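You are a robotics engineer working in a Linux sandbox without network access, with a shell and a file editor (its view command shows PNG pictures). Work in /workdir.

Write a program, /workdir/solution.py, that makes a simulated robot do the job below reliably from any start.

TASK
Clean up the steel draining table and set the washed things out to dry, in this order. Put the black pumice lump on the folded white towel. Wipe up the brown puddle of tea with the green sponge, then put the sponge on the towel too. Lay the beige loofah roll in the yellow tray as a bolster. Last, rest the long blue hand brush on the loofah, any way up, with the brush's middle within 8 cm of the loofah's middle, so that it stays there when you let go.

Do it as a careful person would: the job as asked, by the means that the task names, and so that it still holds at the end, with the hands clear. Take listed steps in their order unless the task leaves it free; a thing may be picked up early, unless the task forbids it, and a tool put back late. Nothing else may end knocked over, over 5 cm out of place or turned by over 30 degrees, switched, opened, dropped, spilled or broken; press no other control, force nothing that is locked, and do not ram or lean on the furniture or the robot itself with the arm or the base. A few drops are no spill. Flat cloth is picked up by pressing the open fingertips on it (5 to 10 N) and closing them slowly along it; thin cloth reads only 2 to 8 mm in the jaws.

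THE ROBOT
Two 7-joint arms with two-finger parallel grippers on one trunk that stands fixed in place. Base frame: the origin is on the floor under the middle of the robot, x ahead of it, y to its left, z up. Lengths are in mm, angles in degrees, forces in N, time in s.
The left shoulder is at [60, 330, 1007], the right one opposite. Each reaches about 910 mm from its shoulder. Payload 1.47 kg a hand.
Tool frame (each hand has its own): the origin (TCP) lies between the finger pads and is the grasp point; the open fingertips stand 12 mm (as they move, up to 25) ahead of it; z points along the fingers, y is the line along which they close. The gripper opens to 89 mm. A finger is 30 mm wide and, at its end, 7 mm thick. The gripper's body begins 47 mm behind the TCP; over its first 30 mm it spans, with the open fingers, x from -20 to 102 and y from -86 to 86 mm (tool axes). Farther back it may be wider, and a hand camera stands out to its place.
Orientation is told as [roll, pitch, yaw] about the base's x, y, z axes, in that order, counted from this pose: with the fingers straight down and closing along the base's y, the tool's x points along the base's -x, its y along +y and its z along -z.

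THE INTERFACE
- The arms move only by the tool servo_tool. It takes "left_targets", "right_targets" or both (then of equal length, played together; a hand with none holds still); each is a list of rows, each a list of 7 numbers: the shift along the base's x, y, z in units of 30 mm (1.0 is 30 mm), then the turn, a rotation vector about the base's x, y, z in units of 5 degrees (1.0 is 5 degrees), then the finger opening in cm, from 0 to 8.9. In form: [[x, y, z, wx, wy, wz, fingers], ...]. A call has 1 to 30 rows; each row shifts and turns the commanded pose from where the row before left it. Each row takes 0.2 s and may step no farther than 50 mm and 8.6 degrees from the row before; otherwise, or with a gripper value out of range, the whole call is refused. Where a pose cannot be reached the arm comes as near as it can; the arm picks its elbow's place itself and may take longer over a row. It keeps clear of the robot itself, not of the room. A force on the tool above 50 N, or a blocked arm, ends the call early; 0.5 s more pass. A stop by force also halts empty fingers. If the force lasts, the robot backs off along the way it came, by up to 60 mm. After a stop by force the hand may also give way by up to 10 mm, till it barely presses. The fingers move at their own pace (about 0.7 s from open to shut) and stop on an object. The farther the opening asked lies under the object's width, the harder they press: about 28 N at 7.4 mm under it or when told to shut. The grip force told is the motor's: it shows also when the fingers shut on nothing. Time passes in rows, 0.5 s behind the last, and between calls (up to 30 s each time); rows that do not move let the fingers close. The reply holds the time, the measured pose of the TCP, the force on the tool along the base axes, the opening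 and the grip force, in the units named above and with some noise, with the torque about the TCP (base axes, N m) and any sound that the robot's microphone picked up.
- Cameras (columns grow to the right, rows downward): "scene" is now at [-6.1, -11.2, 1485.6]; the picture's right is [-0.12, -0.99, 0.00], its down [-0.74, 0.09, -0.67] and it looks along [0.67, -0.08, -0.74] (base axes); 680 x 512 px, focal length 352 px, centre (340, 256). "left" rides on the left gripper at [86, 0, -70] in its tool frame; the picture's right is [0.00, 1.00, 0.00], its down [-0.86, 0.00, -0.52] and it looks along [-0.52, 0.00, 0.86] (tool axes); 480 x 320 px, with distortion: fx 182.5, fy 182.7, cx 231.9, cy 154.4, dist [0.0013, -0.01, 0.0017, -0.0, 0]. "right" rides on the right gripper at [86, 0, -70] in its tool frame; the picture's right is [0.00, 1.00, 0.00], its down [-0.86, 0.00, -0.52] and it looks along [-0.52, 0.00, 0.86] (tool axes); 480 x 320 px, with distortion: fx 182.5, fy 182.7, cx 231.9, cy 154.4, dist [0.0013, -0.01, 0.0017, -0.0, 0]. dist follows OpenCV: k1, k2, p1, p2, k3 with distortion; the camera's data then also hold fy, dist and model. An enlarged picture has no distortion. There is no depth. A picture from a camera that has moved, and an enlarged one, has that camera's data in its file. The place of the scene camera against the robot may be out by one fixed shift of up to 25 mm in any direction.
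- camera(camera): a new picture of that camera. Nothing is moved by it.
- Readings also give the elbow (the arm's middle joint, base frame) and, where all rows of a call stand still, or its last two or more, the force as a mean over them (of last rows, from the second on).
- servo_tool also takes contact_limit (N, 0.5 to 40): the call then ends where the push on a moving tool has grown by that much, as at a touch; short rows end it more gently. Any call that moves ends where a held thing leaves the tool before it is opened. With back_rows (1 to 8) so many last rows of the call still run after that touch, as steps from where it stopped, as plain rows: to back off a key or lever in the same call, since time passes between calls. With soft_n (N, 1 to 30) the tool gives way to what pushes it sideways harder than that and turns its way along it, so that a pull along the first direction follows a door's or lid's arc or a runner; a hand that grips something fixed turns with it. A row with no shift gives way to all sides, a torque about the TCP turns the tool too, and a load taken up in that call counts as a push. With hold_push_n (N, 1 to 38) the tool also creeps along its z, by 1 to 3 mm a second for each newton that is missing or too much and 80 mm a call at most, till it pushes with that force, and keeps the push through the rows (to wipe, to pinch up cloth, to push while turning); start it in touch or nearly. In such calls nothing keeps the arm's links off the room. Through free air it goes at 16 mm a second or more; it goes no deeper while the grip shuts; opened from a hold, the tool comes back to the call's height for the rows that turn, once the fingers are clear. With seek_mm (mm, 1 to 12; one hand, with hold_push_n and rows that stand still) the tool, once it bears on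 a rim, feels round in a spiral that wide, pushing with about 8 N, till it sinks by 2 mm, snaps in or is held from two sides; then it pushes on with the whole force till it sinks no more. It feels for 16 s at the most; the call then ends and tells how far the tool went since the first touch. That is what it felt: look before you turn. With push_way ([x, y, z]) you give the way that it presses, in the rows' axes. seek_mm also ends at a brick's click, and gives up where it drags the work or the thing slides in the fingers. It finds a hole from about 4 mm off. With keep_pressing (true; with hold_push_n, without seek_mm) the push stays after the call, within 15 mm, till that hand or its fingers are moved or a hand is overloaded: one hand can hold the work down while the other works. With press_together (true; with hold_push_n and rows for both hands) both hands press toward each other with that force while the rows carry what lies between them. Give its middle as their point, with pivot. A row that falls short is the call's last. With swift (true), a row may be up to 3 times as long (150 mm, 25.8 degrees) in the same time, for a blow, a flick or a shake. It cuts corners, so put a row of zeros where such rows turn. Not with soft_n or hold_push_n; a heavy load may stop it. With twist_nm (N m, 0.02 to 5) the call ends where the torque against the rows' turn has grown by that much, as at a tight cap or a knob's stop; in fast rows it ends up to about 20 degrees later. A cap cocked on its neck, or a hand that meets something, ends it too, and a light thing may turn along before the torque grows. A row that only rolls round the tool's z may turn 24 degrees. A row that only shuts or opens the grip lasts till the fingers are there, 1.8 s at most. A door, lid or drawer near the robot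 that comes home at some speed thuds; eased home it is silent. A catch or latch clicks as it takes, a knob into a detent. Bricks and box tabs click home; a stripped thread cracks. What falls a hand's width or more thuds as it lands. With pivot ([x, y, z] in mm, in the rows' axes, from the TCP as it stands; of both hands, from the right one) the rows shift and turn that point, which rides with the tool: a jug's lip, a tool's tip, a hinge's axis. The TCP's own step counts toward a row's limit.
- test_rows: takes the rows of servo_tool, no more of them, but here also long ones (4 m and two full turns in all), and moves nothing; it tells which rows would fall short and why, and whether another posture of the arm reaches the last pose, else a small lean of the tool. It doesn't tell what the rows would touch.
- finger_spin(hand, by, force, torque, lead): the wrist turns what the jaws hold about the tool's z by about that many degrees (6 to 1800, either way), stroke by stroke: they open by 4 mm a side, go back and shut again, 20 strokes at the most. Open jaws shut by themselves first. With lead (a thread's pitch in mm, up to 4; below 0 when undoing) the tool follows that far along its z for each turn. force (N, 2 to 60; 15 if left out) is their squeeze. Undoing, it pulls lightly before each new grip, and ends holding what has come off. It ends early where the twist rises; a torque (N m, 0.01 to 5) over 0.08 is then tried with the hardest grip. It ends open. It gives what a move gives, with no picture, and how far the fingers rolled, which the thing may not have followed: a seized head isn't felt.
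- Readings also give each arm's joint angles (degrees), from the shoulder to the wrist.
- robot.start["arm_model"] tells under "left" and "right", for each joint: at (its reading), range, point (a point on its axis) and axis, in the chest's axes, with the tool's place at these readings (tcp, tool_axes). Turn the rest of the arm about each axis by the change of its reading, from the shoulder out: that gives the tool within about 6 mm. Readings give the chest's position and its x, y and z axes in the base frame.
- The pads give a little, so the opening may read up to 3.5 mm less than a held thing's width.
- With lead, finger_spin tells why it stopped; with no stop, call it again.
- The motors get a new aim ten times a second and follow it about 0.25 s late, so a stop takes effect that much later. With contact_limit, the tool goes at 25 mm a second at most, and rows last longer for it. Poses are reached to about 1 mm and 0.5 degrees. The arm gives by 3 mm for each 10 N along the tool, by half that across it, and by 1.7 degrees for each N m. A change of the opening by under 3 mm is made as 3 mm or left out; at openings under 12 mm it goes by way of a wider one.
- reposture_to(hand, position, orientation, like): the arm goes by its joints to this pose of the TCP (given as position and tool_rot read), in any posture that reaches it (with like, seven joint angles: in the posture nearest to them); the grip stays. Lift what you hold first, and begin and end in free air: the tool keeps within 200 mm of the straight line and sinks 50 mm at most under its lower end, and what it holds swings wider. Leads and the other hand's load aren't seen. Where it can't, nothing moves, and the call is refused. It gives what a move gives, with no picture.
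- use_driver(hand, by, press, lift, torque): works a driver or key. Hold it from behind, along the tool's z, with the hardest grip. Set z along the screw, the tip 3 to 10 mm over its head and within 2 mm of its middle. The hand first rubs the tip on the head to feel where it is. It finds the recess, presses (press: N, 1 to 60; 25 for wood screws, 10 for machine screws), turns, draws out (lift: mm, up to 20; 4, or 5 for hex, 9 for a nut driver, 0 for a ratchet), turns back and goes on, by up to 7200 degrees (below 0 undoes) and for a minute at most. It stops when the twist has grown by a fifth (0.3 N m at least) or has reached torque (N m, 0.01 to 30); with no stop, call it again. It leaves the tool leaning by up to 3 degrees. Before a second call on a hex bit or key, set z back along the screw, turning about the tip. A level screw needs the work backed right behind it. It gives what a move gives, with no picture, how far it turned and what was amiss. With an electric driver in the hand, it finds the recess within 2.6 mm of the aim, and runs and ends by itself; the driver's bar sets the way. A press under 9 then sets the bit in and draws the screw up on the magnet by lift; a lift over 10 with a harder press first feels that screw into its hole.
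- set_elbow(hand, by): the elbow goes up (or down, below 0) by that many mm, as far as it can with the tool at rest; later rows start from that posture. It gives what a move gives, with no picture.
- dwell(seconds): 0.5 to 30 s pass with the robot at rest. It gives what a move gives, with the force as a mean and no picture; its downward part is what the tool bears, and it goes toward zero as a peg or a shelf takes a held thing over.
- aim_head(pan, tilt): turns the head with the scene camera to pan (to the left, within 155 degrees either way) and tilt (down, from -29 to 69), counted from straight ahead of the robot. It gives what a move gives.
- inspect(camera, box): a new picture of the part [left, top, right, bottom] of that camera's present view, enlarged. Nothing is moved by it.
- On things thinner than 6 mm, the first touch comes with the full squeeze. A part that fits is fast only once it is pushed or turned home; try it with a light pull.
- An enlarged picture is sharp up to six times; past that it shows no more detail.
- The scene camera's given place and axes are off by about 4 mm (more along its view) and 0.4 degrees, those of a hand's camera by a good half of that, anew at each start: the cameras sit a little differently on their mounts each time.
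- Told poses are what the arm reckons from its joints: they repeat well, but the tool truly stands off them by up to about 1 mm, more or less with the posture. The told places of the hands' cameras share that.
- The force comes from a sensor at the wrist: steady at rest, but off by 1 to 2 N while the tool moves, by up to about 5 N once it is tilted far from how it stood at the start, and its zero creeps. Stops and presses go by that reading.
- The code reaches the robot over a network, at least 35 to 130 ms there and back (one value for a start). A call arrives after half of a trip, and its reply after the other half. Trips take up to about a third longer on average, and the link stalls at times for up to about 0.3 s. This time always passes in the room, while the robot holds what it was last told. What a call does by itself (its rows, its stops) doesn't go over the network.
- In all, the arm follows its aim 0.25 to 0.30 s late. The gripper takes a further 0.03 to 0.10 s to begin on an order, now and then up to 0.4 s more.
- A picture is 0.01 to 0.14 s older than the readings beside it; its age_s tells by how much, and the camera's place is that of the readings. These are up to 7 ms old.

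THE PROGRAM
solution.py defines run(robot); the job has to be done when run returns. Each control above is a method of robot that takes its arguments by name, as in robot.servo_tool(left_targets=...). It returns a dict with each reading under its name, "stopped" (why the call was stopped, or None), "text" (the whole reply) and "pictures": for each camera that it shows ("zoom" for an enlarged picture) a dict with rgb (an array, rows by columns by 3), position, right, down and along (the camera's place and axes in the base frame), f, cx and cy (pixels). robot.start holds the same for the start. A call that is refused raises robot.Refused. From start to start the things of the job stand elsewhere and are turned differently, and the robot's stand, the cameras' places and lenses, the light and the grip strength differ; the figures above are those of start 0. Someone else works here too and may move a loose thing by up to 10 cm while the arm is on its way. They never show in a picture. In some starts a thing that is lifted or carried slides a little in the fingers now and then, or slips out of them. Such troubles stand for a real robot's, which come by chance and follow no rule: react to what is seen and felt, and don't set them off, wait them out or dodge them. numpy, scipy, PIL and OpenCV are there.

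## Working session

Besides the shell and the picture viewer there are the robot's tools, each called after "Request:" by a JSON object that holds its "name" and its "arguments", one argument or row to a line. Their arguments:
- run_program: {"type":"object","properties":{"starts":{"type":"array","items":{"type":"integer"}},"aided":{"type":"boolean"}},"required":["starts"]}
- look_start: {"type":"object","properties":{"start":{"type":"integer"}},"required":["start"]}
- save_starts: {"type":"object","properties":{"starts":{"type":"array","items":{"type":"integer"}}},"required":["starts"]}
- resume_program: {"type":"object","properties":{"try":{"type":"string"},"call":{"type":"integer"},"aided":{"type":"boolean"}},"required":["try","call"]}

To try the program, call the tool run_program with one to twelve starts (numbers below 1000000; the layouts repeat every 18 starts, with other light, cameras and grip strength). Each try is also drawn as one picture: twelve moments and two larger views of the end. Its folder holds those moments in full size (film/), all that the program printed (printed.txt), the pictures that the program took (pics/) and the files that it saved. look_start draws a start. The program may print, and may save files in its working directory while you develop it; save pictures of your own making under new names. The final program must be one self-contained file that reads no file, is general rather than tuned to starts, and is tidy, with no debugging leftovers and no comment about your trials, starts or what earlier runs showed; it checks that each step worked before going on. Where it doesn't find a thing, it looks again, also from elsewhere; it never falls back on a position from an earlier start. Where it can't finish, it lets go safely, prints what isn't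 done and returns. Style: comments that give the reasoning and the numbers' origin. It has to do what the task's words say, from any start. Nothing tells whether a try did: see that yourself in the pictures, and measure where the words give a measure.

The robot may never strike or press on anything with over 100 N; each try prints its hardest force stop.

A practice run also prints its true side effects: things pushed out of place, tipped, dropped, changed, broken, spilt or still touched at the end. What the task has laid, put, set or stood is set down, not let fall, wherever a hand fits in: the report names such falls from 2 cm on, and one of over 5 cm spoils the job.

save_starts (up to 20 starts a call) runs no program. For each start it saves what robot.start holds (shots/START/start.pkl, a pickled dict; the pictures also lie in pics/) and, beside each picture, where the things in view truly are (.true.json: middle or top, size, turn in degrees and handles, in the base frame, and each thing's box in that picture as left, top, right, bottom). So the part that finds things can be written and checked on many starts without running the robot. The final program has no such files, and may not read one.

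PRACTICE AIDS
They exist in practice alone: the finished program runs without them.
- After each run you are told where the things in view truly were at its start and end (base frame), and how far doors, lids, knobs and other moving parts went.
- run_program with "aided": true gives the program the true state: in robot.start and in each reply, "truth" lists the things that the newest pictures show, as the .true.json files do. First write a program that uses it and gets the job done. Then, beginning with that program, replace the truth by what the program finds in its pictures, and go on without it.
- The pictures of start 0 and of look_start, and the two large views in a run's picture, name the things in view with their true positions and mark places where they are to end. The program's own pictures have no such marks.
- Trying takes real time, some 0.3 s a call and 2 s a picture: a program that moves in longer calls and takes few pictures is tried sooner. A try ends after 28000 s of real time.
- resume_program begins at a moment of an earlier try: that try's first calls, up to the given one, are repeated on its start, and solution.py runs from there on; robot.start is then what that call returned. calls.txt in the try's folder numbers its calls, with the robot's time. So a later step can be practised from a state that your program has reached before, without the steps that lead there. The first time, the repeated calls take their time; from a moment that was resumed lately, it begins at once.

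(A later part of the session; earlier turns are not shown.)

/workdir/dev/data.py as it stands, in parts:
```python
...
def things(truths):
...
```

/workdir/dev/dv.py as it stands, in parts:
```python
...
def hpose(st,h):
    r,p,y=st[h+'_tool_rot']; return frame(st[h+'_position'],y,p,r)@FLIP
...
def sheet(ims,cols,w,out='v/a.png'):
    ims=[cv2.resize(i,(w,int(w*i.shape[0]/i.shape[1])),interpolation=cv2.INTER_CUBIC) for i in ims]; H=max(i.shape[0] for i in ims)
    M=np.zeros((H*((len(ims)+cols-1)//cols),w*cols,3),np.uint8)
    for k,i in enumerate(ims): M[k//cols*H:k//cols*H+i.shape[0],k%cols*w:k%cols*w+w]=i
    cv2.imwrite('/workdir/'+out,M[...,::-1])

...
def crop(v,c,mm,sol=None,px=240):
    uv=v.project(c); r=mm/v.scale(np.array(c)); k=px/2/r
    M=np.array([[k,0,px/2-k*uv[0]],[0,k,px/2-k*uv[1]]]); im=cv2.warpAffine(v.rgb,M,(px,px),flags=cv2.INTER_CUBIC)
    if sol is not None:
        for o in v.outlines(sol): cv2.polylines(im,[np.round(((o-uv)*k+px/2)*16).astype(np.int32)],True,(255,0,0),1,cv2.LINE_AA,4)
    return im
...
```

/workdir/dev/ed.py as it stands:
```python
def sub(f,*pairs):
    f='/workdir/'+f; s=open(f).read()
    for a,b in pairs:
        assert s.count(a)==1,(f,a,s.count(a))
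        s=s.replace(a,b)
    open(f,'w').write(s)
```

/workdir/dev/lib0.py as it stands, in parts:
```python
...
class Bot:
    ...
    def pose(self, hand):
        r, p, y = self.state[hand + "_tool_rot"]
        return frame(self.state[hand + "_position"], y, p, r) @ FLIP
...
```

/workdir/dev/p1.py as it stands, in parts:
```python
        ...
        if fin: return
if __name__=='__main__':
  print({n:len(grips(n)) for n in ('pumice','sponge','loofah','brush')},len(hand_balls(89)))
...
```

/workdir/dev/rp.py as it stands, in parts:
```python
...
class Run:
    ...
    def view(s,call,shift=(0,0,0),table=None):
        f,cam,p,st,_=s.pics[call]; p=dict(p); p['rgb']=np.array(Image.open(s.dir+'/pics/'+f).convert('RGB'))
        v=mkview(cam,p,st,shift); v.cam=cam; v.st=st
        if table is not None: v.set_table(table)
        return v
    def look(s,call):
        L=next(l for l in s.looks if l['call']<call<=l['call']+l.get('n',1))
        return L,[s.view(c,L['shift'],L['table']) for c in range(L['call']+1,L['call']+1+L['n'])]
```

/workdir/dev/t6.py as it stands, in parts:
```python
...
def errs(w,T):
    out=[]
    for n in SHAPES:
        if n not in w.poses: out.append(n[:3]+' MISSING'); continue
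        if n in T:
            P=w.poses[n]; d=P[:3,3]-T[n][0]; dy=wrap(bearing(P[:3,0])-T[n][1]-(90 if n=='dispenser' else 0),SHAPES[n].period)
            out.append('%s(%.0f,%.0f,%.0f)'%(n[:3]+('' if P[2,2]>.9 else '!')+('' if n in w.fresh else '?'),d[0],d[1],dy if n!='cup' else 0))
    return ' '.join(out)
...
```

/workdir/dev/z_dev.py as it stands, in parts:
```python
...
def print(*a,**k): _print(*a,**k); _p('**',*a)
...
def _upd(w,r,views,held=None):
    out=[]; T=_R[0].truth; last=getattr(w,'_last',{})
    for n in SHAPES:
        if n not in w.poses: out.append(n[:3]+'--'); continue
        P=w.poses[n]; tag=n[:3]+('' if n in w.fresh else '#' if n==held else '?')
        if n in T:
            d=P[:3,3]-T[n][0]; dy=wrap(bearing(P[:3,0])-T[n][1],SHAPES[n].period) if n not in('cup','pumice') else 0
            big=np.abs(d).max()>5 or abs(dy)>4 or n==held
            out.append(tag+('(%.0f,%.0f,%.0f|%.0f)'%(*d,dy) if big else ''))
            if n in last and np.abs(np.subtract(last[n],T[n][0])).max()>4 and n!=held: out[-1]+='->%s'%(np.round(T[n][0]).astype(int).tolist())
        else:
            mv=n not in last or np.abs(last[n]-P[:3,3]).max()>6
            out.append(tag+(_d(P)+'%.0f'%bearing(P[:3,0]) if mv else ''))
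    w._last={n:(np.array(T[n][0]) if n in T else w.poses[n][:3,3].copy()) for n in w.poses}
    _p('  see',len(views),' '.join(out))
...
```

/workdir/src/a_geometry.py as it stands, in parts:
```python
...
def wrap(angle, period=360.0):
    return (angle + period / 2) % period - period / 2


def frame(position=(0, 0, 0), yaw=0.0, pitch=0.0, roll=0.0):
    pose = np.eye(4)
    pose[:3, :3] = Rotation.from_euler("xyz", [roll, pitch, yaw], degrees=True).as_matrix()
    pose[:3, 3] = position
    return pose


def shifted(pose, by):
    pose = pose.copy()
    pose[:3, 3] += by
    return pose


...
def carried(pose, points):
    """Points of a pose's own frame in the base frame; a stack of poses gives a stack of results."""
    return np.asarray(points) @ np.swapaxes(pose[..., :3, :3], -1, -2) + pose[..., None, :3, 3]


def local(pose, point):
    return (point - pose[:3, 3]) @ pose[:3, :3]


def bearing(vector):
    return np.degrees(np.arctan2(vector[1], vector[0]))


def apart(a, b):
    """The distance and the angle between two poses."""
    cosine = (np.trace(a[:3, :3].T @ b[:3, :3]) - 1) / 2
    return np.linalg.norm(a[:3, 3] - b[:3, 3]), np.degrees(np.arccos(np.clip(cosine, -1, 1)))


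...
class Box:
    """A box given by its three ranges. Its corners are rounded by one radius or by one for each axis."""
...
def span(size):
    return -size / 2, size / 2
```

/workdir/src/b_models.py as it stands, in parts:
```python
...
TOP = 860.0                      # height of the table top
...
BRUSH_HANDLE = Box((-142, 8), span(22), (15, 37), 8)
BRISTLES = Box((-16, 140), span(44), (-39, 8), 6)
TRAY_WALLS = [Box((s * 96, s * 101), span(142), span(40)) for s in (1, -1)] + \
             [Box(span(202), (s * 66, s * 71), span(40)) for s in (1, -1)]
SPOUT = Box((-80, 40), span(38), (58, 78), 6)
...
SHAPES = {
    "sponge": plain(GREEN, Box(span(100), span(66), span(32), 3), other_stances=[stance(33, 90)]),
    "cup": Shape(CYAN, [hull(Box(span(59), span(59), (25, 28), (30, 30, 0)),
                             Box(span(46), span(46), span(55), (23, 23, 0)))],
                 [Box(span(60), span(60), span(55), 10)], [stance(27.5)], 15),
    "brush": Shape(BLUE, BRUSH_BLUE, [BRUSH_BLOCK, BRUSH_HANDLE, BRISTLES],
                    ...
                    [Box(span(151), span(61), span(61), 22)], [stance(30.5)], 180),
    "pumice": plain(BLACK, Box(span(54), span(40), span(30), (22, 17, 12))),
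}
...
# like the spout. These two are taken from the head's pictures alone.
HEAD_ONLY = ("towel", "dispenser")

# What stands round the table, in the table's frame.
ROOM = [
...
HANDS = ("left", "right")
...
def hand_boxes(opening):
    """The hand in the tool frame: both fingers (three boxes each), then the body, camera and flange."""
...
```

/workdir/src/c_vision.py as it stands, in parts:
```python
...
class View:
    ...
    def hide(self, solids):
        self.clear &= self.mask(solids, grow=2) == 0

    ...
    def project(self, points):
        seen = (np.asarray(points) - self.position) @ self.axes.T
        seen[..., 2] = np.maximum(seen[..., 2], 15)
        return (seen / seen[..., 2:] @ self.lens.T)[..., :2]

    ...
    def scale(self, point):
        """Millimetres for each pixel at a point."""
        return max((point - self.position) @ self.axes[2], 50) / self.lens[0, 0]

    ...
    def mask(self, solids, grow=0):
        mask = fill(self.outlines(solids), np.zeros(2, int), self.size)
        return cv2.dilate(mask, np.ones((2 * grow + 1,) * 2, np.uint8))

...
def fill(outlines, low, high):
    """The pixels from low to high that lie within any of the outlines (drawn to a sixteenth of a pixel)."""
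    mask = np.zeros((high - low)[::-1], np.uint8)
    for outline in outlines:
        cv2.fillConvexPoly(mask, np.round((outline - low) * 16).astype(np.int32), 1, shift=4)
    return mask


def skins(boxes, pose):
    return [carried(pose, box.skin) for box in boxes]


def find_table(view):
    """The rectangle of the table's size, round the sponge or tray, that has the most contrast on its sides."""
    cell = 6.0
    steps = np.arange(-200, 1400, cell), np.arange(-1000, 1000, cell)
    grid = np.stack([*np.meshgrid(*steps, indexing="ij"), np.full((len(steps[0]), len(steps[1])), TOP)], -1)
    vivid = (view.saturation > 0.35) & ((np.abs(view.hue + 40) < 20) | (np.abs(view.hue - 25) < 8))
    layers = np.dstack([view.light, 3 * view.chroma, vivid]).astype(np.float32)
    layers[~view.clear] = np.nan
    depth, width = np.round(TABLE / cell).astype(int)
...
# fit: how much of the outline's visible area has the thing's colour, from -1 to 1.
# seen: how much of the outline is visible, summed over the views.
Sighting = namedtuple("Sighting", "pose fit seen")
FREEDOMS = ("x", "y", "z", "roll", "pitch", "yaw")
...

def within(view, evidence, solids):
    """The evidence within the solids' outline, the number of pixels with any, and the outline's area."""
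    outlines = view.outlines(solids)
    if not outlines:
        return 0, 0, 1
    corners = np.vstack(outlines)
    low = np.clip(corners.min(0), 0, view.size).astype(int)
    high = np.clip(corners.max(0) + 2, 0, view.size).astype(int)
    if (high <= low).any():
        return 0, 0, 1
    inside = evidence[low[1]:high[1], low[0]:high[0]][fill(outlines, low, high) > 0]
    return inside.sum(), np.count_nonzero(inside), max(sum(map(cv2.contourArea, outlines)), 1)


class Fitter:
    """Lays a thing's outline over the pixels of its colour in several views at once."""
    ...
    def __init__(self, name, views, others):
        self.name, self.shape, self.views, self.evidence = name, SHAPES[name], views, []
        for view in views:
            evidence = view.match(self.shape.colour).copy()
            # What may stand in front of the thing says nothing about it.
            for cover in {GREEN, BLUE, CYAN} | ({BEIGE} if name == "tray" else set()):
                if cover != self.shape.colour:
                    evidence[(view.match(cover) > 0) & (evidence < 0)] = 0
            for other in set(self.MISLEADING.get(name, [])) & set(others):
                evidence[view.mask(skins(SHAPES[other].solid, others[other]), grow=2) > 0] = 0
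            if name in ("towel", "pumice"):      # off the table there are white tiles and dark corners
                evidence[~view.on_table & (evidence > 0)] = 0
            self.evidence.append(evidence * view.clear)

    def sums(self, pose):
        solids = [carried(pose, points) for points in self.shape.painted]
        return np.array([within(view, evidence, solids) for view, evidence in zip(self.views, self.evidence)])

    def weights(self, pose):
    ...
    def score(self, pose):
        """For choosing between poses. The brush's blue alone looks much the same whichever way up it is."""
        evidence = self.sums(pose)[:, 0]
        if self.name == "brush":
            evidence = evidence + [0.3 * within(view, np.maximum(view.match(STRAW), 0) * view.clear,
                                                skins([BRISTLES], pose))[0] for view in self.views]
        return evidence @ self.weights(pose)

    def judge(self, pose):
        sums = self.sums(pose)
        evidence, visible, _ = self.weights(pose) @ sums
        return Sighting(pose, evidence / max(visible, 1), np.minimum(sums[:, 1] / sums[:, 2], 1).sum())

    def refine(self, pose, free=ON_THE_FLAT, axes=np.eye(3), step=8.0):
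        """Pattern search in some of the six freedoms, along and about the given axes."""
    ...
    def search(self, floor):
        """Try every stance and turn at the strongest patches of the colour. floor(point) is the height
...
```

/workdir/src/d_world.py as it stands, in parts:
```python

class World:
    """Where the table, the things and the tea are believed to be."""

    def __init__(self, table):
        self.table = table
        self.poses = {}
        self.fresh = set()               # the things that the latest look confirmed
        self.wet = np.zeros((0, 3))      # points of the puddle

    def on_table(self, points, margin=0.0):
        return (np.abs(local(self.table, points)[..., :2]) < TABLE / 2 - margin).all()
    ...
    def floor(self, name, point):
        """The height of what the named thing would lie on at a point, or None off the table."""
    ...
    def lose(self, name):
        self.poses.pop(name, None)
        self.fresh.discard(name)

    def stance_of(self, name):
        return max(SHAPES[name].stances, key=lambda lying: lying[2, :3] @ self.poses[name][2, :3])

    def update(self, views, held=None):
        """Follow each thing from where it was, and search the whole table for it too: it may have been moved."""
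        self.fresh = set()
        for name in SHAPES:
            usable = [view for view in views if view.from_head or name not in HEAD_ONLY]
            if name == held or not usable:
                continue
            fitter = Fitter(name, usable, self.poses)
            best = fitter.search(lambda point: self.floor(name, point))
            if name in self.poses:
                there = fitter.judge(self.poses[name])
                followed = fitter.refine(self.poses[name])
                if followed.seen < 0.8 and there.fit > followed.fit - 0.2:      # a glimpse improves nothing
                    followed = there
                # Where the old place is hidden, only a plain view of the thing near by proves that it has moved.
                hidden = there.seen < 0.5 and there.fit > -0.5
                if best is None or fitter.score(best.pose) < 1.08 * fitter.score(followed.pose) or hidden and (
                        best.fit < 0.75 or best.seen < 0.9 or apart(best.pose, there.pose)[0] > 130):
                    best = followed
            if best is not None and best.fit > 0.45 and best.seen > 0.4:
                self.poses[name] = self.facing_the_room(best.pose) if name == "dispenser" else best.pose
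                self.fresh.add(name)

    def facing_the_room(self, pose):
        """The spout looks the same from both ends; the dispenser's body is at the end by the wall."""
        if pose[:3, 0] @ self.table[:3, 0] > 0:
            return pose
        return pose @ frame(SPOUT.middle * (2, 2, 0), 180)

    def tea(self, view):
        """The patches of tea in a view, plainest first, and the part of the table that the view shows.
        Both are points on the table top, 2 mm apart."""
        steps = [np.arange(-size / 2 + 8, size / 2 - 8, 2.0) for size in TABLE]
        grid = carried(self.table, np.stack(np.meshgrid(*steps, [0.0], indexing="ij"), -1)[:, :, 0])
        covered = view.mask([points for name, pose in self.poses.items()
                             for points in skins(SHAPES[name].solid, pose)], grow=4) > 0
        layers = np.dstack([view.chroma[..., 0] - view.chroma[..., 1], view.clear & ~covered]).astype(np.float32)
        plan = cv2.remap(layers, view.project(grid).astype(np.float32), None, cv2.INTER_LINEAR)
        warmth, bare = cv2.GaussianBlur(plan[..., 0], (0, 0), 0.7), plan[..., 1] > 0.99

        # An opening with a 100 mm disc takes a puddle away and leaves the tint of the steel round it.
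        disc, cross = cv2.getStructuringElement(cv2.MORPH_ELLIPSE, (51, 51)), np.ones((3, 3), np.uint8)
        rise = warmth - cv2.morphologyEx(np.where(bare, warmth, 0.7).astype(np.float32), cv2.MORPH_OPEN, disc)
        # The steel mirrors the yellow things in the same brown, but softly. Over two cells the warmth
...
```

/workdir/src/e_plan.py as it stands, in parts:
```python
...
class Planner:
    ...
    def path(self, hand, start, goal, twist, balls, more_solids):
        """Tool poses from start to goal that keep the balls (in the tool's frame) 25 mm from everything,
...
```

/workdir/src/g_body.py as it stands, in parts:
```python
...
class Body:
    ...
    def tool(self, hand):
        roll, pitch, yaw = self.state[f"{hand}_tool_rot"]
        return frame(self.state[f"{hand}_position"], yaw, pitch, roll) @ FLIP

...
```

View /workdir/v/a.png

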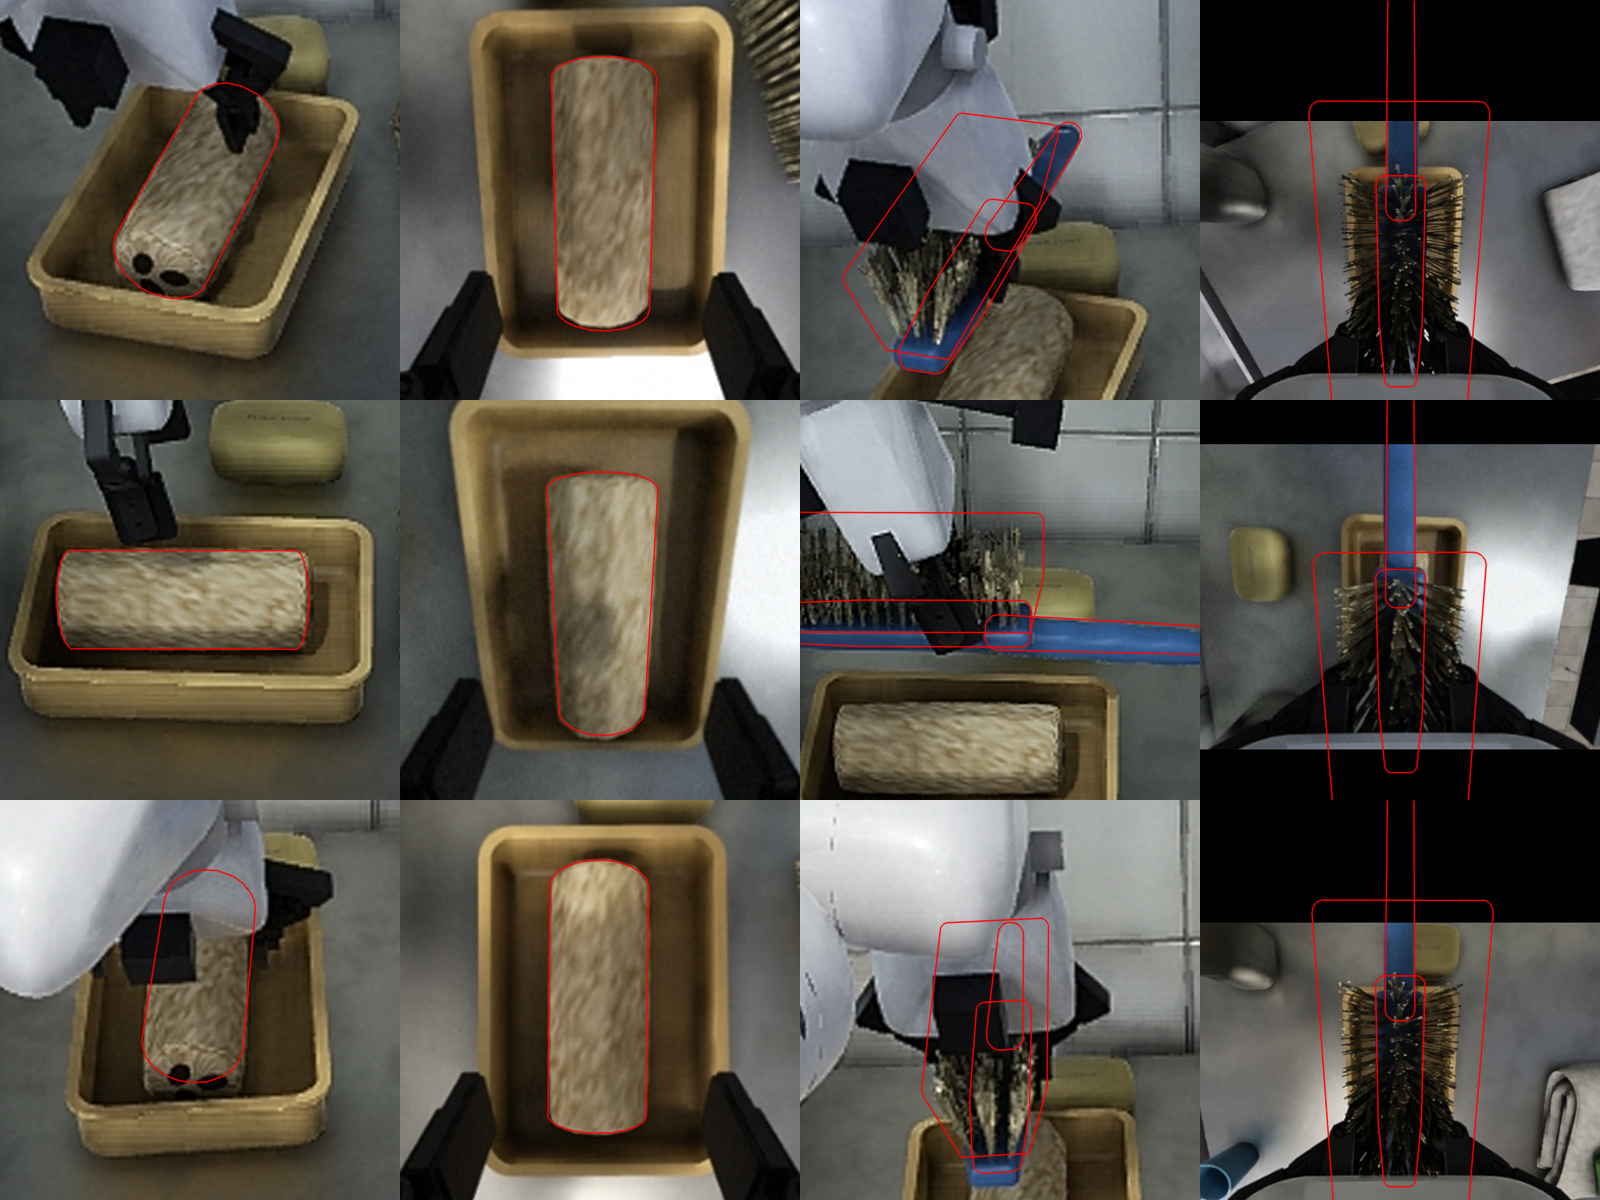

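```bash
cd /workdir && cat > dev/t13.py <<'E'
exec(open('/workdir/dev/rp.py').read())
def finger_offset(view,tool,opening):
    dark=np.clip((np.log(55)-view.light)*3,-1,1)
    pads=[hand_boxes(opening)[k] for k in (0,1,3,4)]
    offsets=np.arange(-8,8.1,0.25)
    scores=np.array([within(view,dark,skins(pads,shifted(tool,y*tool[:3,1])))[0] for y in offsets])
    weights=np.maximum(scores-scores.max()+0.4*np.ptp(scores),0)
    return offsets@weights/weights.sum()
def mirror_offset(view,tool,opening):
    dark=np.clip((np.log(55)-view.light)*2,0,1)
    near=view.mask(skins(hand_boxes(opening)[:6],tool),grow=6)>0
    v,u=np.nonzero(near); d=dark[v,u]; mid=view.project(tool[:3,3])[0]
    offs=np.arange(-8,8.1,0.25)
    sc=[np.abs(cv2.remap(dark,(2*(mid+o)-u).astype(np.float32)[None],v.astype(np.float32)[None],cv2.INTER_LINEAR)[0]-d).sum() for o in offs]
    return offs[np.argmin(sc)]
for n in ('035_start0','035_start13','035_start5','036_start16'):
    r=Run(n)
    for h in HANDS:
        out=[];o2=[];errs=[]
        for k,(f,cam,p,st,T) in r.pics.items():
            if cam!=h or st[h+'_grasp_force']>2 or st[h+'_opening']<60: continue
            v=r.view(k,table=r.looks[0]['table'] if r.looks else frame((740,-30,860))); tool=hpose(st,h)
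            out.append(round(finger_offset(v,tool,st[h+'_opening']),1)); o2.append(mirror_offset(v,tool,st[h+'_opening']))
            for nm,(c,y) in data.things(T).items():
                if nm in('sponge','loofah','tray') and c[2]<900 and abs(local(tool,np.array(c))[1])<60 and v.scale(np.array(c))<1.6:
                    s=Fitter(nm,[v],{}).refine(frame(c,y))
                    if s.seen>0.9 and s.fit>0.7: errs.append((nm[:3],round(float((s.pose[:3,3]-c)@tool[:3,1]),1)))
        print(n,h,np.array(out[:10]),'px',np.array(o2[:10]),errs[:8])
E
python3 dev/t13.py
```

```text
035_start0 left [ 2.1 -0.1  0.4  1.5  1.4  1.4] px [3.25 1.5  2.5  2.   2.25 2.25] [('loo', 4.0), ('loo', 2.7)]
035_start0 right [ 0.3 -1.2  0.5 -0.2  0.2  0.5] px [ 0.5  -0.5   0.    0.    0.75  1.  ] [('spo', 0.5)]
035_start13 left [-2.3  0.2 -1. ] px [-3.5  0.  -1. ] [('loo', 0.0), ('loo', 2.0)]
035_start13 right [-1.1  0.  -0.7 -0.9 -0.8 -0.8 -1.2 -1.1 -0.9 -0.9] px [-1.75 -1.   -1.75 -2.5  -2.   -2.   -1.5  -2.75 -2.75 -2.75] [('tra', 0.4), ('spo', -1.5), ('spo', -0.8)]
035_start5 left [-1.3 -0.4 -0.8] px [-1.75 -1.   -1.  ] [('loo', -0.0), ('loo', -0.5), ('loo', -1.0)]
035_start5 right [ 1.   0.5  1.6 -0.5  1.   1.1  0.9  0.3  0.4 -0.3] px [ 2.    1.75  6.5  -0.5   0.5   0.5   1.75  1.25  1.    0.  ] [('spo', 0.1)]
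036_start16 left [3.  0.9 1.  1.3 0.5 3.3 3.1 2.9 2.5 1.3] px [5.75 1.75 2.25 3.   3.25 8.   8.   5.75 5.   3.  ] [('loo', 5.5), ('spo', 2.5)]
036_start16 right [-0.3 -0.3 -0.6 -1.3 -0.3 -1.2  0.9 -0.7 -0.7 -0.2] px [-1.25 -0.5  -1.5  -4.   -1.25 -1.5  -0.5  -1.25 -1.5  -1.75] [('spo', -0.0), ('tra', -9.0)]
```

```bash
cd /workdir && cp -r src dev/src_v1 && python3 - <<'E'
import sys; sys.path.insert(0,'dev')
from ed import sub
sub('src/b_models.py',
 ('''BRISTLES = Box((-16, 140), span(44), (-39, 8), 6)
''','''BRISTLES = Box((-16, 140), span(44), (-39, 8), 6)
STRAY_BRISTLES = Box((-26, 150), span(58), (-41, -10), 5)     # they hide things but are in nobody's way
'''),
 ('''Box(span(54), span(40), span(30), (22, 17, 12))''','''Box(span(56), span(39), span(30), (22, 17, 12))'''),
 ('''HEAD_ONLY = ("towel", "dispenser")
''','''HEAD_ONLY = ("towel", "dispenser")
BYSTANDERS = ("cup", "soap", "dispenser")       # they have no part in the job
'''))
sub('src/c_vision.py',
 ('''def find_table(view):''','''def covering(name, pose):
    return skins(SHAPES[name].solid + [STRAY_BRISTLES] * (name == "brush"), pose)


def find_table(view):'''),
 ('''# seen: how much of the outline is visible, summed over the views.''','''# seen: how much of the outline is visible in the best of the views.'''),
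 ('''def within(view, evidence, solids):
    """The evidence within the solids' outline, the number of pixels with any, and the outline's area."""
    outlines = view.outlines(solids)
    if not outlines:
        return 0, 0, 1
    corners = np.vstack(outlines)
    low = np.clip(corners.min(0), 0, view.size).astype(int)
    high = np.clip(corners.max(0) + 2, 0, view.size).astype(int)
    if (high <= low).any():
        return 0, 0, 1
    inside = evidence[low[1]:high[1], low[0]:high[0]][fill(outlines, low, high) > 0]
    return inside.sum(), np.count_nonzero(inside), max(sum(map(cv2.contourArea, outlines)), 1)
''','''def within(view, evidence, solids, in_front=()):
    """The evidence within the solids' outline, the number of pixels with any, and the visible share of
    the outline. What lies behind the solids in_front gives no evidence but counts as visible."""
    outlines = view.outlines(solids)
    if not outlines:
        return 0, 0, 0
    corners = np.vstack(outlines)
    low = np.clip(corners.min(0), 0, view.size).astype(int)
    high = np.clip(corners.max(0) + 2, 0, view.size).astype(int)
    if (high <= low).any():
        return 0, 0, 0
    evidence, inside = evidence[low[1]:high[1], low[0]:high[0]], fill(outlines, low, high)
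    share = np.count_nonzero(evidence[inside > 0]) / max(sum(map(cv2.contourArea, outlines)), 1)
    evidence = evidence[inside > fill(view.outlines(in_front), low, high)]
    return evidence.sum(), np.count_nonzero(evidence), min(share, 1)
'''),
 ('''view.mask(skins(SHAPES[other].solid, others[other]), grow=2)''','''view.mask(covering(other, others[other]), grow=2)'''),
 ('''        solids = [carried(pose, points) for points in self.shape.painted]
        return np.array([within(view, evidence, solids) for view, evidence in zip(self.views, self.evidence)])
''','''        """What `within` tells, for each view. Seen from their side, the bristles hide the brush's block."""
        solids, rows = [carried(pose, points) for points in self.shape.painted], []
        for view, evidence in zip(self.views, self.evidence):
            bristles_first = self.name == "brush" and local(pose, view.position)[2] < 0
            rows.append(within(view, evidence, solids, skins([BRISTLES] * bool(bristles_first), pose)))
        return np.array(rows)
'''),
 ('''np.minimum(sums[:, 1] / sums[:, 2], 1).sum())''','''sums[:, 2].max())'''))
s=open('src/d_world.py').read()
a=s.index('    def update(self'); b=s.index('    def facing_the_room')
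s=s[:a]+'''    def update(self, views, held=None):
        self.fresh = set()
        for name in SHAPES:
            usable = [view for view in views if view.from_head or name not in HEAD_ONLY]
            if name != held and usable:
                self.locate(name, usable)

    def locate(self, name, views):
        """Follow a thing from where it was, and search the whole table for it too: it may have been moved."""
        fitter = Fitter(name, views, self.poses)
        best = fitter.search(lambda point: self.floor(name, point))
        there = fitter.judge(self.poses[name]) if name in self.poses else None
        if there:
            followed = fitter.refine(there.pose)
            if followed.seen < 0.8 and there.fit > followed.fit - 0.25:      # a glimpse improves nothing
                followed = there
            # Where the old place is hidden, only a plain view of the thing near by proves that it has moved.
            hidden = there.seen < 0.5 and there.fit > -0.5
            if best is None or fitter.score(best.pose) < 1.08 * fitter.score(followed.pose) or hidden and (
                    best.fit < 0.75 or best.seen < 0.8 or apart(best.pose, there.pose)[0] > 130):
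                best = followed
        if best and name in ("sponge", "loofah", "brush"):
            best = self.propped_up(fitter, best)
        if not best or best.fit < 0.45 or best.seen < 0.4:
            if there and there.seen > 0.5 and there.fit < -0.3 and name not in BYSTANDERS:
                self.lose(name)
            return

        # A hand's camera within 330 mm is good to 3 mm; the head's may be 15 mm out on small or dark things.
        pose = self.facing_the_room(best.pose) if name == "dispenser" else best.pose
        close = [view for view, (_, _, share) in zip(views, fitter.sums(pose))
                 if share > 0.7 and np.linalg.norm(pose[:3, 3] - view.position) < 330]
        if close:
            pose = Fitter(name, close, self.poses).refine(pose).pose
            self.exact.add(name)
        elif name in self.exact and apart(pose, there.pose)[0] < (22 if name == "pumice" else 14) and (
                name in ("pumice", "cup") or turn_between(name, pose, there.pose) < 10):
            pose = there.pose
        else:
            self.exact.discard(name)
        self.poses[name] = pose
        self.fresh.add(name)

    @staticmethod
    def propped_up(fitter, flat):
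        """A thing that has been dropped may lean on another. It takes two views to tell."""
        if flat.fit > 0.7 or np.count_nonzero(fitter.sums(flat.pose)[:, 2] > 0.4) < 2:
            return flat
        free = fitter.refine(flat.pose, FREEDOMS, frame(yaw=bearing(flat.pose[:3, 0]))[:3, :3], step=16)
        lowest = np.vstack(skins(fitter.shape.solid, free.pose))[:, 2].min()
        plainly = free.fit > flat.fit + 0.15 and np.greater(apart(free.pose, flat.pose), (12, 10)).any()
        return free if plainly and lowest > TOP - 10 else flat

'''+s[b:]
open('src/d_world.py','w').write(s)
sub('src/d_world.py',
 ('''        self.wet = np''','''        self.exact = set()               # the things whose poses were measured from close by
        self.wet = np'''),
 ('''        self.fresh.discard(name)

''','''        self.fresh.discard(name)
        self.exact.discard(name)

'''),
 ('''skins(SHAPES[name].solid, pose)], grow=4)''','''covering(name, pose)], grow=4)'''),
 ('''

class World:''','''

def turn_between(name, a, b):
    """The angle between two poses of a thing, apart from turns that leave its look the same."""
    return min(apart(a, frame(yaw=yaw) @ b)[1] for yaw in range(0, 360, SHAPES[name].period))


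class World:'''))
E
cat > dev/t14.py <<'E'
# replay all recorded looks with the present World.update, carrying the belief along; print errors
exec(open('/workdir/dev/rp.py').read())
import time
def replay(n,lo=0,hi=9999,show=True):
    r=Run(n); w=None; prev=None
    for L in r.looks:
        if 'after' not in L or not lo<=L['call']<=hi: continue
        _,V=r.look(L['call']+1)
        if w is None: w=World(L['table']); w.poses=dict(L['poses'])
        for nm in list(w.poses):
            if nm not in L['poses']: w.lose(nm)
        if prev and prev['held'] and prev['held']!=L['held'] and prev['held'] in L['poses']: w.poses[prev['held']]=L['poses'][prev['held']]
        if L['held']:
            w.poses[L['held']]=L['after'][L['held']]
            for v in V: v.hide(covering(L['held'],w.poses[L['held']]))
        t=time.time(); w.update(V,L['held']); out=[]
        for nm in SHAPES:
            if nm not in w.poses: out.append(nm[:3]+'--'); continue
            P=w.poses[nm]; tag=nm[:3]+('#' if nm==L['held'] else '' if nm in w.fresh else '?')+('!' if nm in w.exact else '')
            if nm in L['truth']:
                T=L['truth'][nm]; d=P[:3,3]-T[0]; dy=wrap(bearing(P[:3,0])-T[1],SHAPES[nm].period) if nm!='cup' else 0
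                if np.abs(d).max()>5 or abs(dy)>(4 if nm!='pumice' else 14): tag+='(%.0f,%.0f,%.0f|%.0f)'%(*d,dy)
            out.append(tag)
        print(L['call']+1,len(V),' '.join(out),'%.1fs'%(time.time()-t)); prev=L
if __name__=='__main__':
    a=sys.argv[1:]; replay(a[0],*map(int,a[1:]))
E
(python3 dev/t14.py 035_start5 > v/o5.txt &  python3 dev/t14.py 035_start13 > v/o13.txt; wait; cat v/o5.txt v/o13.txt)
```

```text
9 1 spo cup bru tra soa-- dis tow loo pum(-8,4,1|-15) 0.5s
13 2 spo cup! bru? tra? soa-- dis tow loo! pum! 0.9s
21 2 spo cup! bru? tra? soa-- dis tow? loo! pum!(-1,4,1|-19) 0.9s
25 1 spo cup! bru tra soa-- dis tow loo! pum!(-1,4,1|-19) 0.5s
28 2 spo cup! bru? tra soa-- dis tow? loo! pum!(-1,4,1|-19) 0.8s
32 1 spo cup! bru tra soa-- dis tow loo! pum!(-1,4,1|-19) 0.5s
35 2 spo cup! bru? tra? soa-- dis tow? loo! pum!(-1,3,1|-19) 1.0s
43 2 spo cup! bru? tra? soa-- dis tow? loo! pum!(1,1,1|-23) 1.1s
47 1 spo cup! bru tra soa-- dis tow loo! pum!(1,1,1|-23) 0.5s
50 2 spo cup! bru? tra? soa-- dis tow? loo! pum! 0.5s
55 1 spo cup! bru tra soa-- dis tow loo! pum! 0.5s
59 2 spo(-15,8,17|-3) cup! bru? tra? soa-- dis tow? loo! pum!(-2,3,1|-17) 0.5s
63 1 spo(-13,6,17|-0) cup! bru tra soa-- dis tow loo! pum!(-2,3,1|-17) 0.5s
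67 2 spo cup! bru? tra? soa-- dis tow? loo! pum!(-2,3,1|-17) 0.6s
71 1 spo cup! bru tra soa-- dis tow loo! pum!(-2,3,1|-17) 0.5s
74 2 spo cup! bru? tra? soa-- dis tow? loo! pum!(-2,3,1|-17) 0.9s
82 2 spo? cup! bru? tra? soa-- dis tow? loo! pum!(1,2,1|-22) 1.1s
86 1 spo cup! bru tra soa-- dis tow(-5,3,0|-3) loo! pum!(1,2,1|-22) 0.5s
90 2 spo cup! bru? tra? soa-- dis tow?(-5,3,0|-3) loo! pum!(1,2,1|-22) 0.7s
100 2 spo cup!(1,-7,-0|0) bru! tra soa(5,3,0|-8) dis tow loo! pum#! 1.3s
107 2 spo cup!(1,-7,-0|0) bru! tra soa(5,4,0|-8) dis tow loo! pum! 1.4s
111 2 spo! cup!(1,-7,-0|0) bru?! tra soa?(5,4,0|-8) dis tow(-2,-5,0|-11) loo! pum! 0.8s
130 1 spo#!(0,0,6|0) cup!(1,-7,-0|0) bru! tra soa?(5,4,0|-8) dis tow loo! pum?! 0.4s
133 2 spo#!(1,1,6|0) cup!(1,-7,-0|0) bru! tra soa?(5,4,0|-8) dis tow loo! pum! 0.7s
140 2 spo!(3,1,5|0) cup!(1,-7,-0|0) bru! tra soa?(5,4,0|-8) dis tow loo! pum! 0.9s
146 2 spo!(3,1,5|0) cup!(1,-7,-0|0) bru! tra! soa?(5,4,0|-8) dis? tow loo! pum! 1.0s
154 2 spo!(3,1,5|0) cup!(1,-7,-0|0) bru!(4,10,0|1) tra! soa!(4,2,0|8) dis? tow loo#! pum! 1.5s
161 2 spo!(3,1,5|0) cup!(1,-7,-0|0) bru!(4,10,0|1) tra! soa!(4,2,0|8) dis? tow loo! pum! 1.5s
168 2 spo!(3,1,5|0) cup!(1,-7,-0|0) bru! tra! soa! dis tow loo! pum! 1.5s
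185 1 spo?!(0,-1,5|1) cup!(1,-7,-0|0) bru#!(3,-3,-1|8) tra?! soa?! dis tow?(-7,3,0|-3) loo?! pum?!(-7,-3,3|-10) 0.2s
189 1 spo?! cup!(1,-7,-0|0) bru#!(4,-3,-1|8) tra?! soa?! dis tow?(-9,3,0|-3) loo?! pum?!(-9,-1,2|-11) 0.3s
200 1 spo?! cup!(1,-7,-0|0) bru#!(3,-3,-1|8) tra?! soa?! dis tow?(-8,2,0|-3) loo?! pum?!(-9,-2,2|-11) 0.3s
204 1 spo?!(-3,-0,5|0) cup!(1,-7,-0|0) bru#!(4,-3,-1|8) tra?! soa?! dis tow?(-10,3,0|-3) loo?! pum?!(-10,-2,3|-11) 0.3s
215 1 spo?! cup!(1,-7,-0|0) bru#!(4,-3,-1|8) tra?! soa?! dis tow?(-9,2,0|-3) loo?! pum?!(-10,-3,2|-11) 0.3s
219 1 spo?!(-4,-0,5|0) cup!(1,-7,-0|0) bru#!(3,-4,-1|8) tra?! soa?! dis tow?(-10,3,0|-3) loo?! pum?!(-11,-3,3|-11) 0.3s
230 1 spo?!(-7,7,5|-1) cup!(1,-7,-0|0) bru#!(11,4,-1|-0) tra?! soa?! dis tow?(-14,9,0|-4) loo?! pum?!(-16,2,3|-12) 0.3s
242 2 spo!(-7,7,5|-3) cup!(1,-7,-0|0) bru#!(11,1,6|-0) tra! soa?! dis? tow loo(30,3,-0|1) pum!(-16,2,3|-12) 0.7s
245 2 spo!(-7,7,5|-3) cup!(1,-7,-0|0) bru#!(11,1,7|0) tra! soa?! dis? tow loo(30,3,-0|1) pum!(-16,2,3|-12) 0.7s
256 2 spo!(-7,7,5|-3) cup!(1,-7,-0|0) bru!(-7,2,7|-1) tra! soa?! dis? tow loo?(28,3,-0|1) pum!(-16,2,3|-12) 1.7s
260 1 spo!(-7,7,5|-3) cup!(1,-7,-0|0) bru!(-7,2,7|-1) tra! soa?! dis tow loo?(28,3,-0|1) pum!(-16,2,3|-12) 0.8s
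9 1 spo cup bru tra(-5,2,0|1) soa dis tow(-8,2,0|-1) loo pum(-7,-2,1|-5) 0.6s
13 2 spo cup! bru? tra?(-5,2,0|1) soa? dis tow?(-8,2,0|-1) loo? pum! 0.8s
21 2 spo? cup! bru? tra?(-5,2,0|1) soa? dis tow?(-8,2,0|-1) loo? pum! 1.1s
24 1 spo cup! bru tra(-5,2,0|2) soa dis tow(-8,2,0|-1) loo pum! 0.5s
28 2 spo? cup! bru? tra?(-5,2,0|2) soa? dis tow?(-8,2,0|-1) loo? pum! 0.6s
32 1 spo cup! bru tra(-5,2,0|2) soa dis tow(-8,2,0|-1) loo pum! 0.5s
36 2 spo? cup! bru? tra?(-5,2,0|2) soa? dis tow?(-8,2,0|-1) loo? pum! 0.4s
45 2 spo cup! bru? tra! soa? dis tow(-8,2,0|-1) loo pum! 1.0s
49 2 spo! cup! bru tra! soa? dis tow(-7,-2,0|3) loo pum!(1,6,1|-8) 1.4s
57 2 spo! cup! bru tra! soa dis tow(-8,2,0|-1) loo pum#!(7,1,2|-8) 0.8s
64 2 spo! cup! bru tra! soa dis tow(-8,2,0|-1) loo pum!(16,1,2|-27) 0.9s
67 2 spo! cup! bru? tra! soa dis tow(-7,0,0|-5) loo pum!(16,1,2|-27) 1.0s
85 1 spo#!(4,1,9|-0) cup! bru tra! soa dis tow(-7,0,0|-5) loo pum(-6,4,2|-3) 0.5s
88 2 spo#!(5,1,8|-1) cup! bru tra! soa dis tow(-8,2,0|-1) loo pum(-6,3,2|-2) 1.1s
95 2 spo!(5,3,7|-0) cup! bru tra! soa dis tow(-8,2,0|-1) loo pum!(15,1,2|-24) 1.3s
99 2 spo!(5,3,7|-0) cup! bru tra! soa dis tow(-8,2,0|-1) loo! pum!(15,1,2|-24) 1.1s
107 2 spo!(5,3,7|-0) cup! bru tra! soa!(6,2,0|-1) dis? tow(-8,2,0|-1) loo#!(-1,-6,1|0) pum!(15,1,2|-24) 1.2s
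114 2 spo!(5,3,7|-0) cup! bru tra! soa! dis? tow(-8,2,0|-1) loo! pum!(15,1,2|-24) 1.3s
118 2 spo!(3,6,7|-0) cup! bru tra! soa! dis tow(-8,2,0|-1) loo!(-3,7,1|-2) pum!(15,1,2|-24) 1.4s
132 1 spo?!(3,6,7|-0) cup! bru# tra(-27,4,0|1) soa?! dis? tow(-8,2,0|-1) loo!(-3,7,1|-2) pum!(15,1,2|-24) 0.3s
146 2 spo!(3,6,7|-0) cup! bru#(-0,-0,6|-1) tra soa! dis? tow(-8,2,0|-1) loo!(-3,7,1|-2) pum!(15,1,2|-24) 0.7s
157 2 spo!(3,6,7|-0) cup! bru!(-1,8,5|1) tra soa! dis tow(-8,2,0|-1) loo!(-3,9,1|-2) pum!(15,1,2|-24) 1.6s
161 1 spo!(3,6,7|-0) cup! bru!(-1,8,5|1) tra(-35,3,0|-3) soa! dis tow(-8,2,0|-1) loo!(-3,9,1|-2) pum!(15,1,2|-24) 0.8s
```

```bash
cd /workdir && cat > dev/t15.py <<'E'
exec(open('/workdir/dev/rp.py').read())
rng=np.random.default_rng(0); rows=[]; ims=[]
for n in sys.argv[1:]:
    r=Run(n)
    for L in r.looks:
        if 'after' not in L: continue
        _,V=r.look(L['call']+1); poses=dict(L['after'])
        if L['held']:
            for v in V: v.hide(covering(L['held'],poses[L['held']]))
        for nm in('tray','loofah','towel'):
            if nm==L['held'] or nm not in L['truth']: continue
            T=L['truth'][nm]; P=frame(T[0],T[1]); VV=V[:1] if nm=='towel' else V
            F=Fitter(nm,VV,poses); a=F.judge(P); b=F.refine(P); d=apart(a.pose,b.pose)[0]
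            if d>12:
                print(n,L['call']+1,nm,'TRUE seen %.2f fit %.2f -> seen %.2f fit %.2f moved %.0f score x%.2f'%(a.seen,a.fit,b.seen,b.fit,d,F.score(b.pose)/F.score(a.pose)))
                v=VV[0]; e=F.evidence[0]; keep=v.rgb; v.rgb=(keep*0.5+np.dstack([e<0,e>0,e==0])*np.abs(np.where(e==0,0.8,e))[...,None]*110).astype(np.uint8); ims.append(crop(v,P[:3,3],150,[carried(q,SHAPES[nm].painted[0]) for q in(P,b.pose)],300)); v.rgb=keep
            if a.seen>0.3:
                for k in (20,35,60):
                    Q=shifted(P,frame(yaw=rng.uniform(0,360))[:3,0]*k); c=F.judge(Q); rows.append((nm,k,a.seen<0.8,c.fit,b.fit-c.fit))
for nm in('tray','loofah','towel'):
  for part in(False,True):
    for k in(20,35,60):
        q=np.array([x[3:] for x in rows if x[:3]==(nm,k,part)])
        if len(q): print(nm,'partial' if part else 'whole',k,len(q),'fit',np.percentile(q[:,0],[10,50,90]).round(2),'gain',np.percentile(q[:,1],[10,50,90]).round(2))
sheet(ims[:20],5,300)
E
python3 dev/t15.py 035_start5 035_start13 035_start0
```

```text
035_start5 21 tray TRUE seen 0.11 fit 0.96 -> seen 0.16 fit 0.79 moved 21 score x1.16
035_start5 43 towel TRUE seen 0.00 fit -0.91 -> seen 0.00 fit -0.38 moved 12 score x0.01
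035_start5 74 tray TRUE seen 0.24 fit 0.70 -> seen 0.24 fit 0.71 moved 17 score x1.08
035_start5 82 tray TRUE seen 0.03 fit 0.36 -> seen 0.07 fit 0.70 moved 47 score x5.19
035_start5 90 tray TRUE seen 0.10 fit 0.55 -> seen 0.10 fit 0.58 moved 16 score x1.02
035_start5 185 tray TRUE seen 0.30 fit 0.82 -> seen 0.36 fit 0.73 moved 24 score x1.09
035_start5 185 loofah TRUE seen 0.20 fit -0.51 -> seen 0.03 fit 0.16 moved 41 score x-0.05
035_start5 189 tray TRUE seen 0.30 fit 0.83 -> seen 0.37 fit 0.73 moved 26 score x1.09
035_start5 189 loofah TRUE seen 0.19 fit -0.61 -> seen 0.03 fit 0.16 moved 44 score x-0.05
035_start5 200 tray TRUE seen 0.30 fit 0.82 -> seen 0.37 fit 0.71 moved 28 score x1.09
035_start5 200 loofah TRUE seen 0.20 fit -0.54 -> seen 0.04 fit 0.27 moved 42 score x-0.12
035_start5 204 tray TRUE seen 0.31 fit 0.82 -> seen 0.39 fit 0.70 moved 29 score x1.08
035_start5 204 loofah TRUE seen 0.19 fit -0.56 -> seen 0.02 fit 0.16 moved 35 score x-0.03
035_start5 215 tray TRUE seen 0.30 fit 0.82 -> seen 0.37 fit 0.72 moved 25 score x1.09
035_start5 215 loofah TRUE seen 0.19 fit -0.58 -> seen 0.05 fit 0.13 moved 43 score x-0.06
035_start5 219 tray TRUE seen 0.31 fit 0.83 -> seen 0.39 fit 0.71 moved 29 score x1.08
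035_start5 219 loofah TRUE seen 0.19 fit -0.55 -> seen 0.01 fit 0.37 moved 33 score x-0.04
035_start5 230 tray TRUE seen 0.31 fit 0.80 -> seen 0.38 fit 0.71 moved 28 score x1.09
035_start5 230 loofah TRUE seen 0.41 fit 0.14 -> seen 0.24 fit 0.82 moved 34 score x3.32
035_start5 242 loofah TRUE seen 0.70 fit 0.37 -> seen 0.52 fit 0.74 moved 31 score x1.48
035_start5 245 loofah TRUE seen 0.83 fit 0.46 -> seen 0.69 fit 0.75 moved 29 score x1.36
035_start5 256 loofah TRUE seen 0.43 fit -0.06 -> seen 0.26 fit 0.39 moved 27 score x-4.22
035_start5 260 loofah TRUE seen 0.43 fit 0.07 -> seen 0.32 fit 0.39 moved 18 score x3.95
035_start13 13 tray TRUE seen 0.21 fit 0.89 -> seen 0.28 fit 0.80 moved 16 score x1.17
035_start13 13 towel TRUE seen 0.10 fit 0.28 -> seen 0.08 fit 0.51 moved 12 score x1.42
035_start13 21 tray TRUE seen 0.02 fit 0.85 -> seen 0.07 fit 0.90 moved 40 score x4.28
035_start13 28 tray TRUE seen 0.22 fit 0.85 -> seen 0.28 fit 0.87 moved 25 score x1.26
035_start13 28 towel TRUE seen 0.06 fit 0.24 -> seen 0.05 fit 0.39 moved 18 score x1.31
035_start13 36 tray TRUE seen 0.20 fit 0.94 -> seen 0.28 fit 0.90 moved 29 score x1.28
035_start13 132 tray TRUE seen 0.59 fit 0.91 -> seen 0.67 fit 0.86 moved 27 score x1.08
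035_start13 161 tray TRUE seen 0.50 fit 0.86 -> seen 0.65 fit 0.77 moved 35 score x1.17
035_start0 34 tray TRUE seen 0.11 fit 0.98 -> seen 0.16 fit 0.80 moved 21 score x1.16
035_start0 34 towel TRUE seen 0.04 fit -0.82 -> seen 0.00 fit 0.00 moved 16 score x-0.00
035_start0 53 towel TRUE seen 0.35 fit -0.53 -> seen 0.14 fit 0.00 moved 49 score x-0.00
035_start0 71 towel TRUE seen 0.36 fit 0.41 -> seen 0.36 fit 0.51 moved 18 score x1.20
035_start0 119 tray TRUE seen 0.36 fit 0.97 -> seen 0.45 fit 0.87 moved 29 score x1.14
035_start0 119 loofah TRUE seen 0.07 fit -0.71 -> seen 0.00 fit 0.35 moved 16 score x-0.03
035_start0 119 towel TRUE seen 0.10 fit -0.37 -> seen 0.02 fit 0.50 moved 24 score x-0.22
035_start0 131 tray TRUE seen 0.62 fit 0.88 -> seen 0.67 fit 0.81 moved 23 score x1.01
035_start0 131 loofah TRUE seen 0.99 fit 0.63 -> seen 0.96 fit 0.76 moved 12 score x1.15
035_start0 142 loofah TRUE seen 0.53 fit 0.37 -> seen 0.44 fit 0.69 moved 24 score x1.52
035_start0 146 tray TRUE seen 0.55 fit 0.89 -> seen 0.59 fit 0.84 moved 19 score x1.01
035_start0 146 loofah TRUE seen 0.53 fit 0.43 -> seen 0.44 fit 0.72 moved 19 score x1.36
tray whole 20 39 fit [0.68 0.8  0.89] gain [0.08 0.14 0.23]
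tray whole 35 39 fit [0.52 0.65 0.82] gain [0.13 0.31 0.43]
tray whole 60 39 fit [0.18 0.39 0.7 ] gain [0.27 0.56 0.77]
tray partial 20 31 fit [0.51 0.66 0.86] gain [-0.03  0.14  0.37]
tray partial 35 31 fit [0.11 0.43 0.65] gain [0.09 0.36 0.69]
tray partial 60 31 fit [-0.4  -0.01  0.55] gain [0.16 0.81 1.2 ]
loofah whole 20 52 fit [0.22 0.41 0.62] gain [0.17 0.38 0.56]
loofah whole 35 52 fit [-0.24  0.06  0.35] gain [0.44 0.75 1.07]
loofah whole 60 52 fit [-0.79 -0.4   0.14] gain [0.68 1.18 1.61]
loofah partial 20 14 fit [-0.1   0.3   0.63] gain [0.2  0.45 0.78]
loofah partial 35 14 fit [-0.71 -0.01  0.49] gain [0.3  0.78 1.13]
loofah partial 60 14 fit [-0.8  -0.52  0.18] gain [0.62 1.12 1.55]
towel whole 20 25 fit [0.48 0.68 0.73] gain [0.13 0.16 0.22]
towel whole 35 25 fit [0.35 0.52 0.63] gain [0.23 0.3  0.38]
towel whole 60 25 fit [0.08 0.28 0.52] gain [0.34 0.48 0.68]
towel partial 20 36 fit [0.28 0.46 0.63] gain [0.06 0.19 0.28]
towel partial 35 36 fit [0.05 0.24 0.39] gain [0.31 0.42 0.51]
towel partial 60 36 fit [-0.19 -0.01  0.3 ] gain [0.25 0.62 0.81]
```

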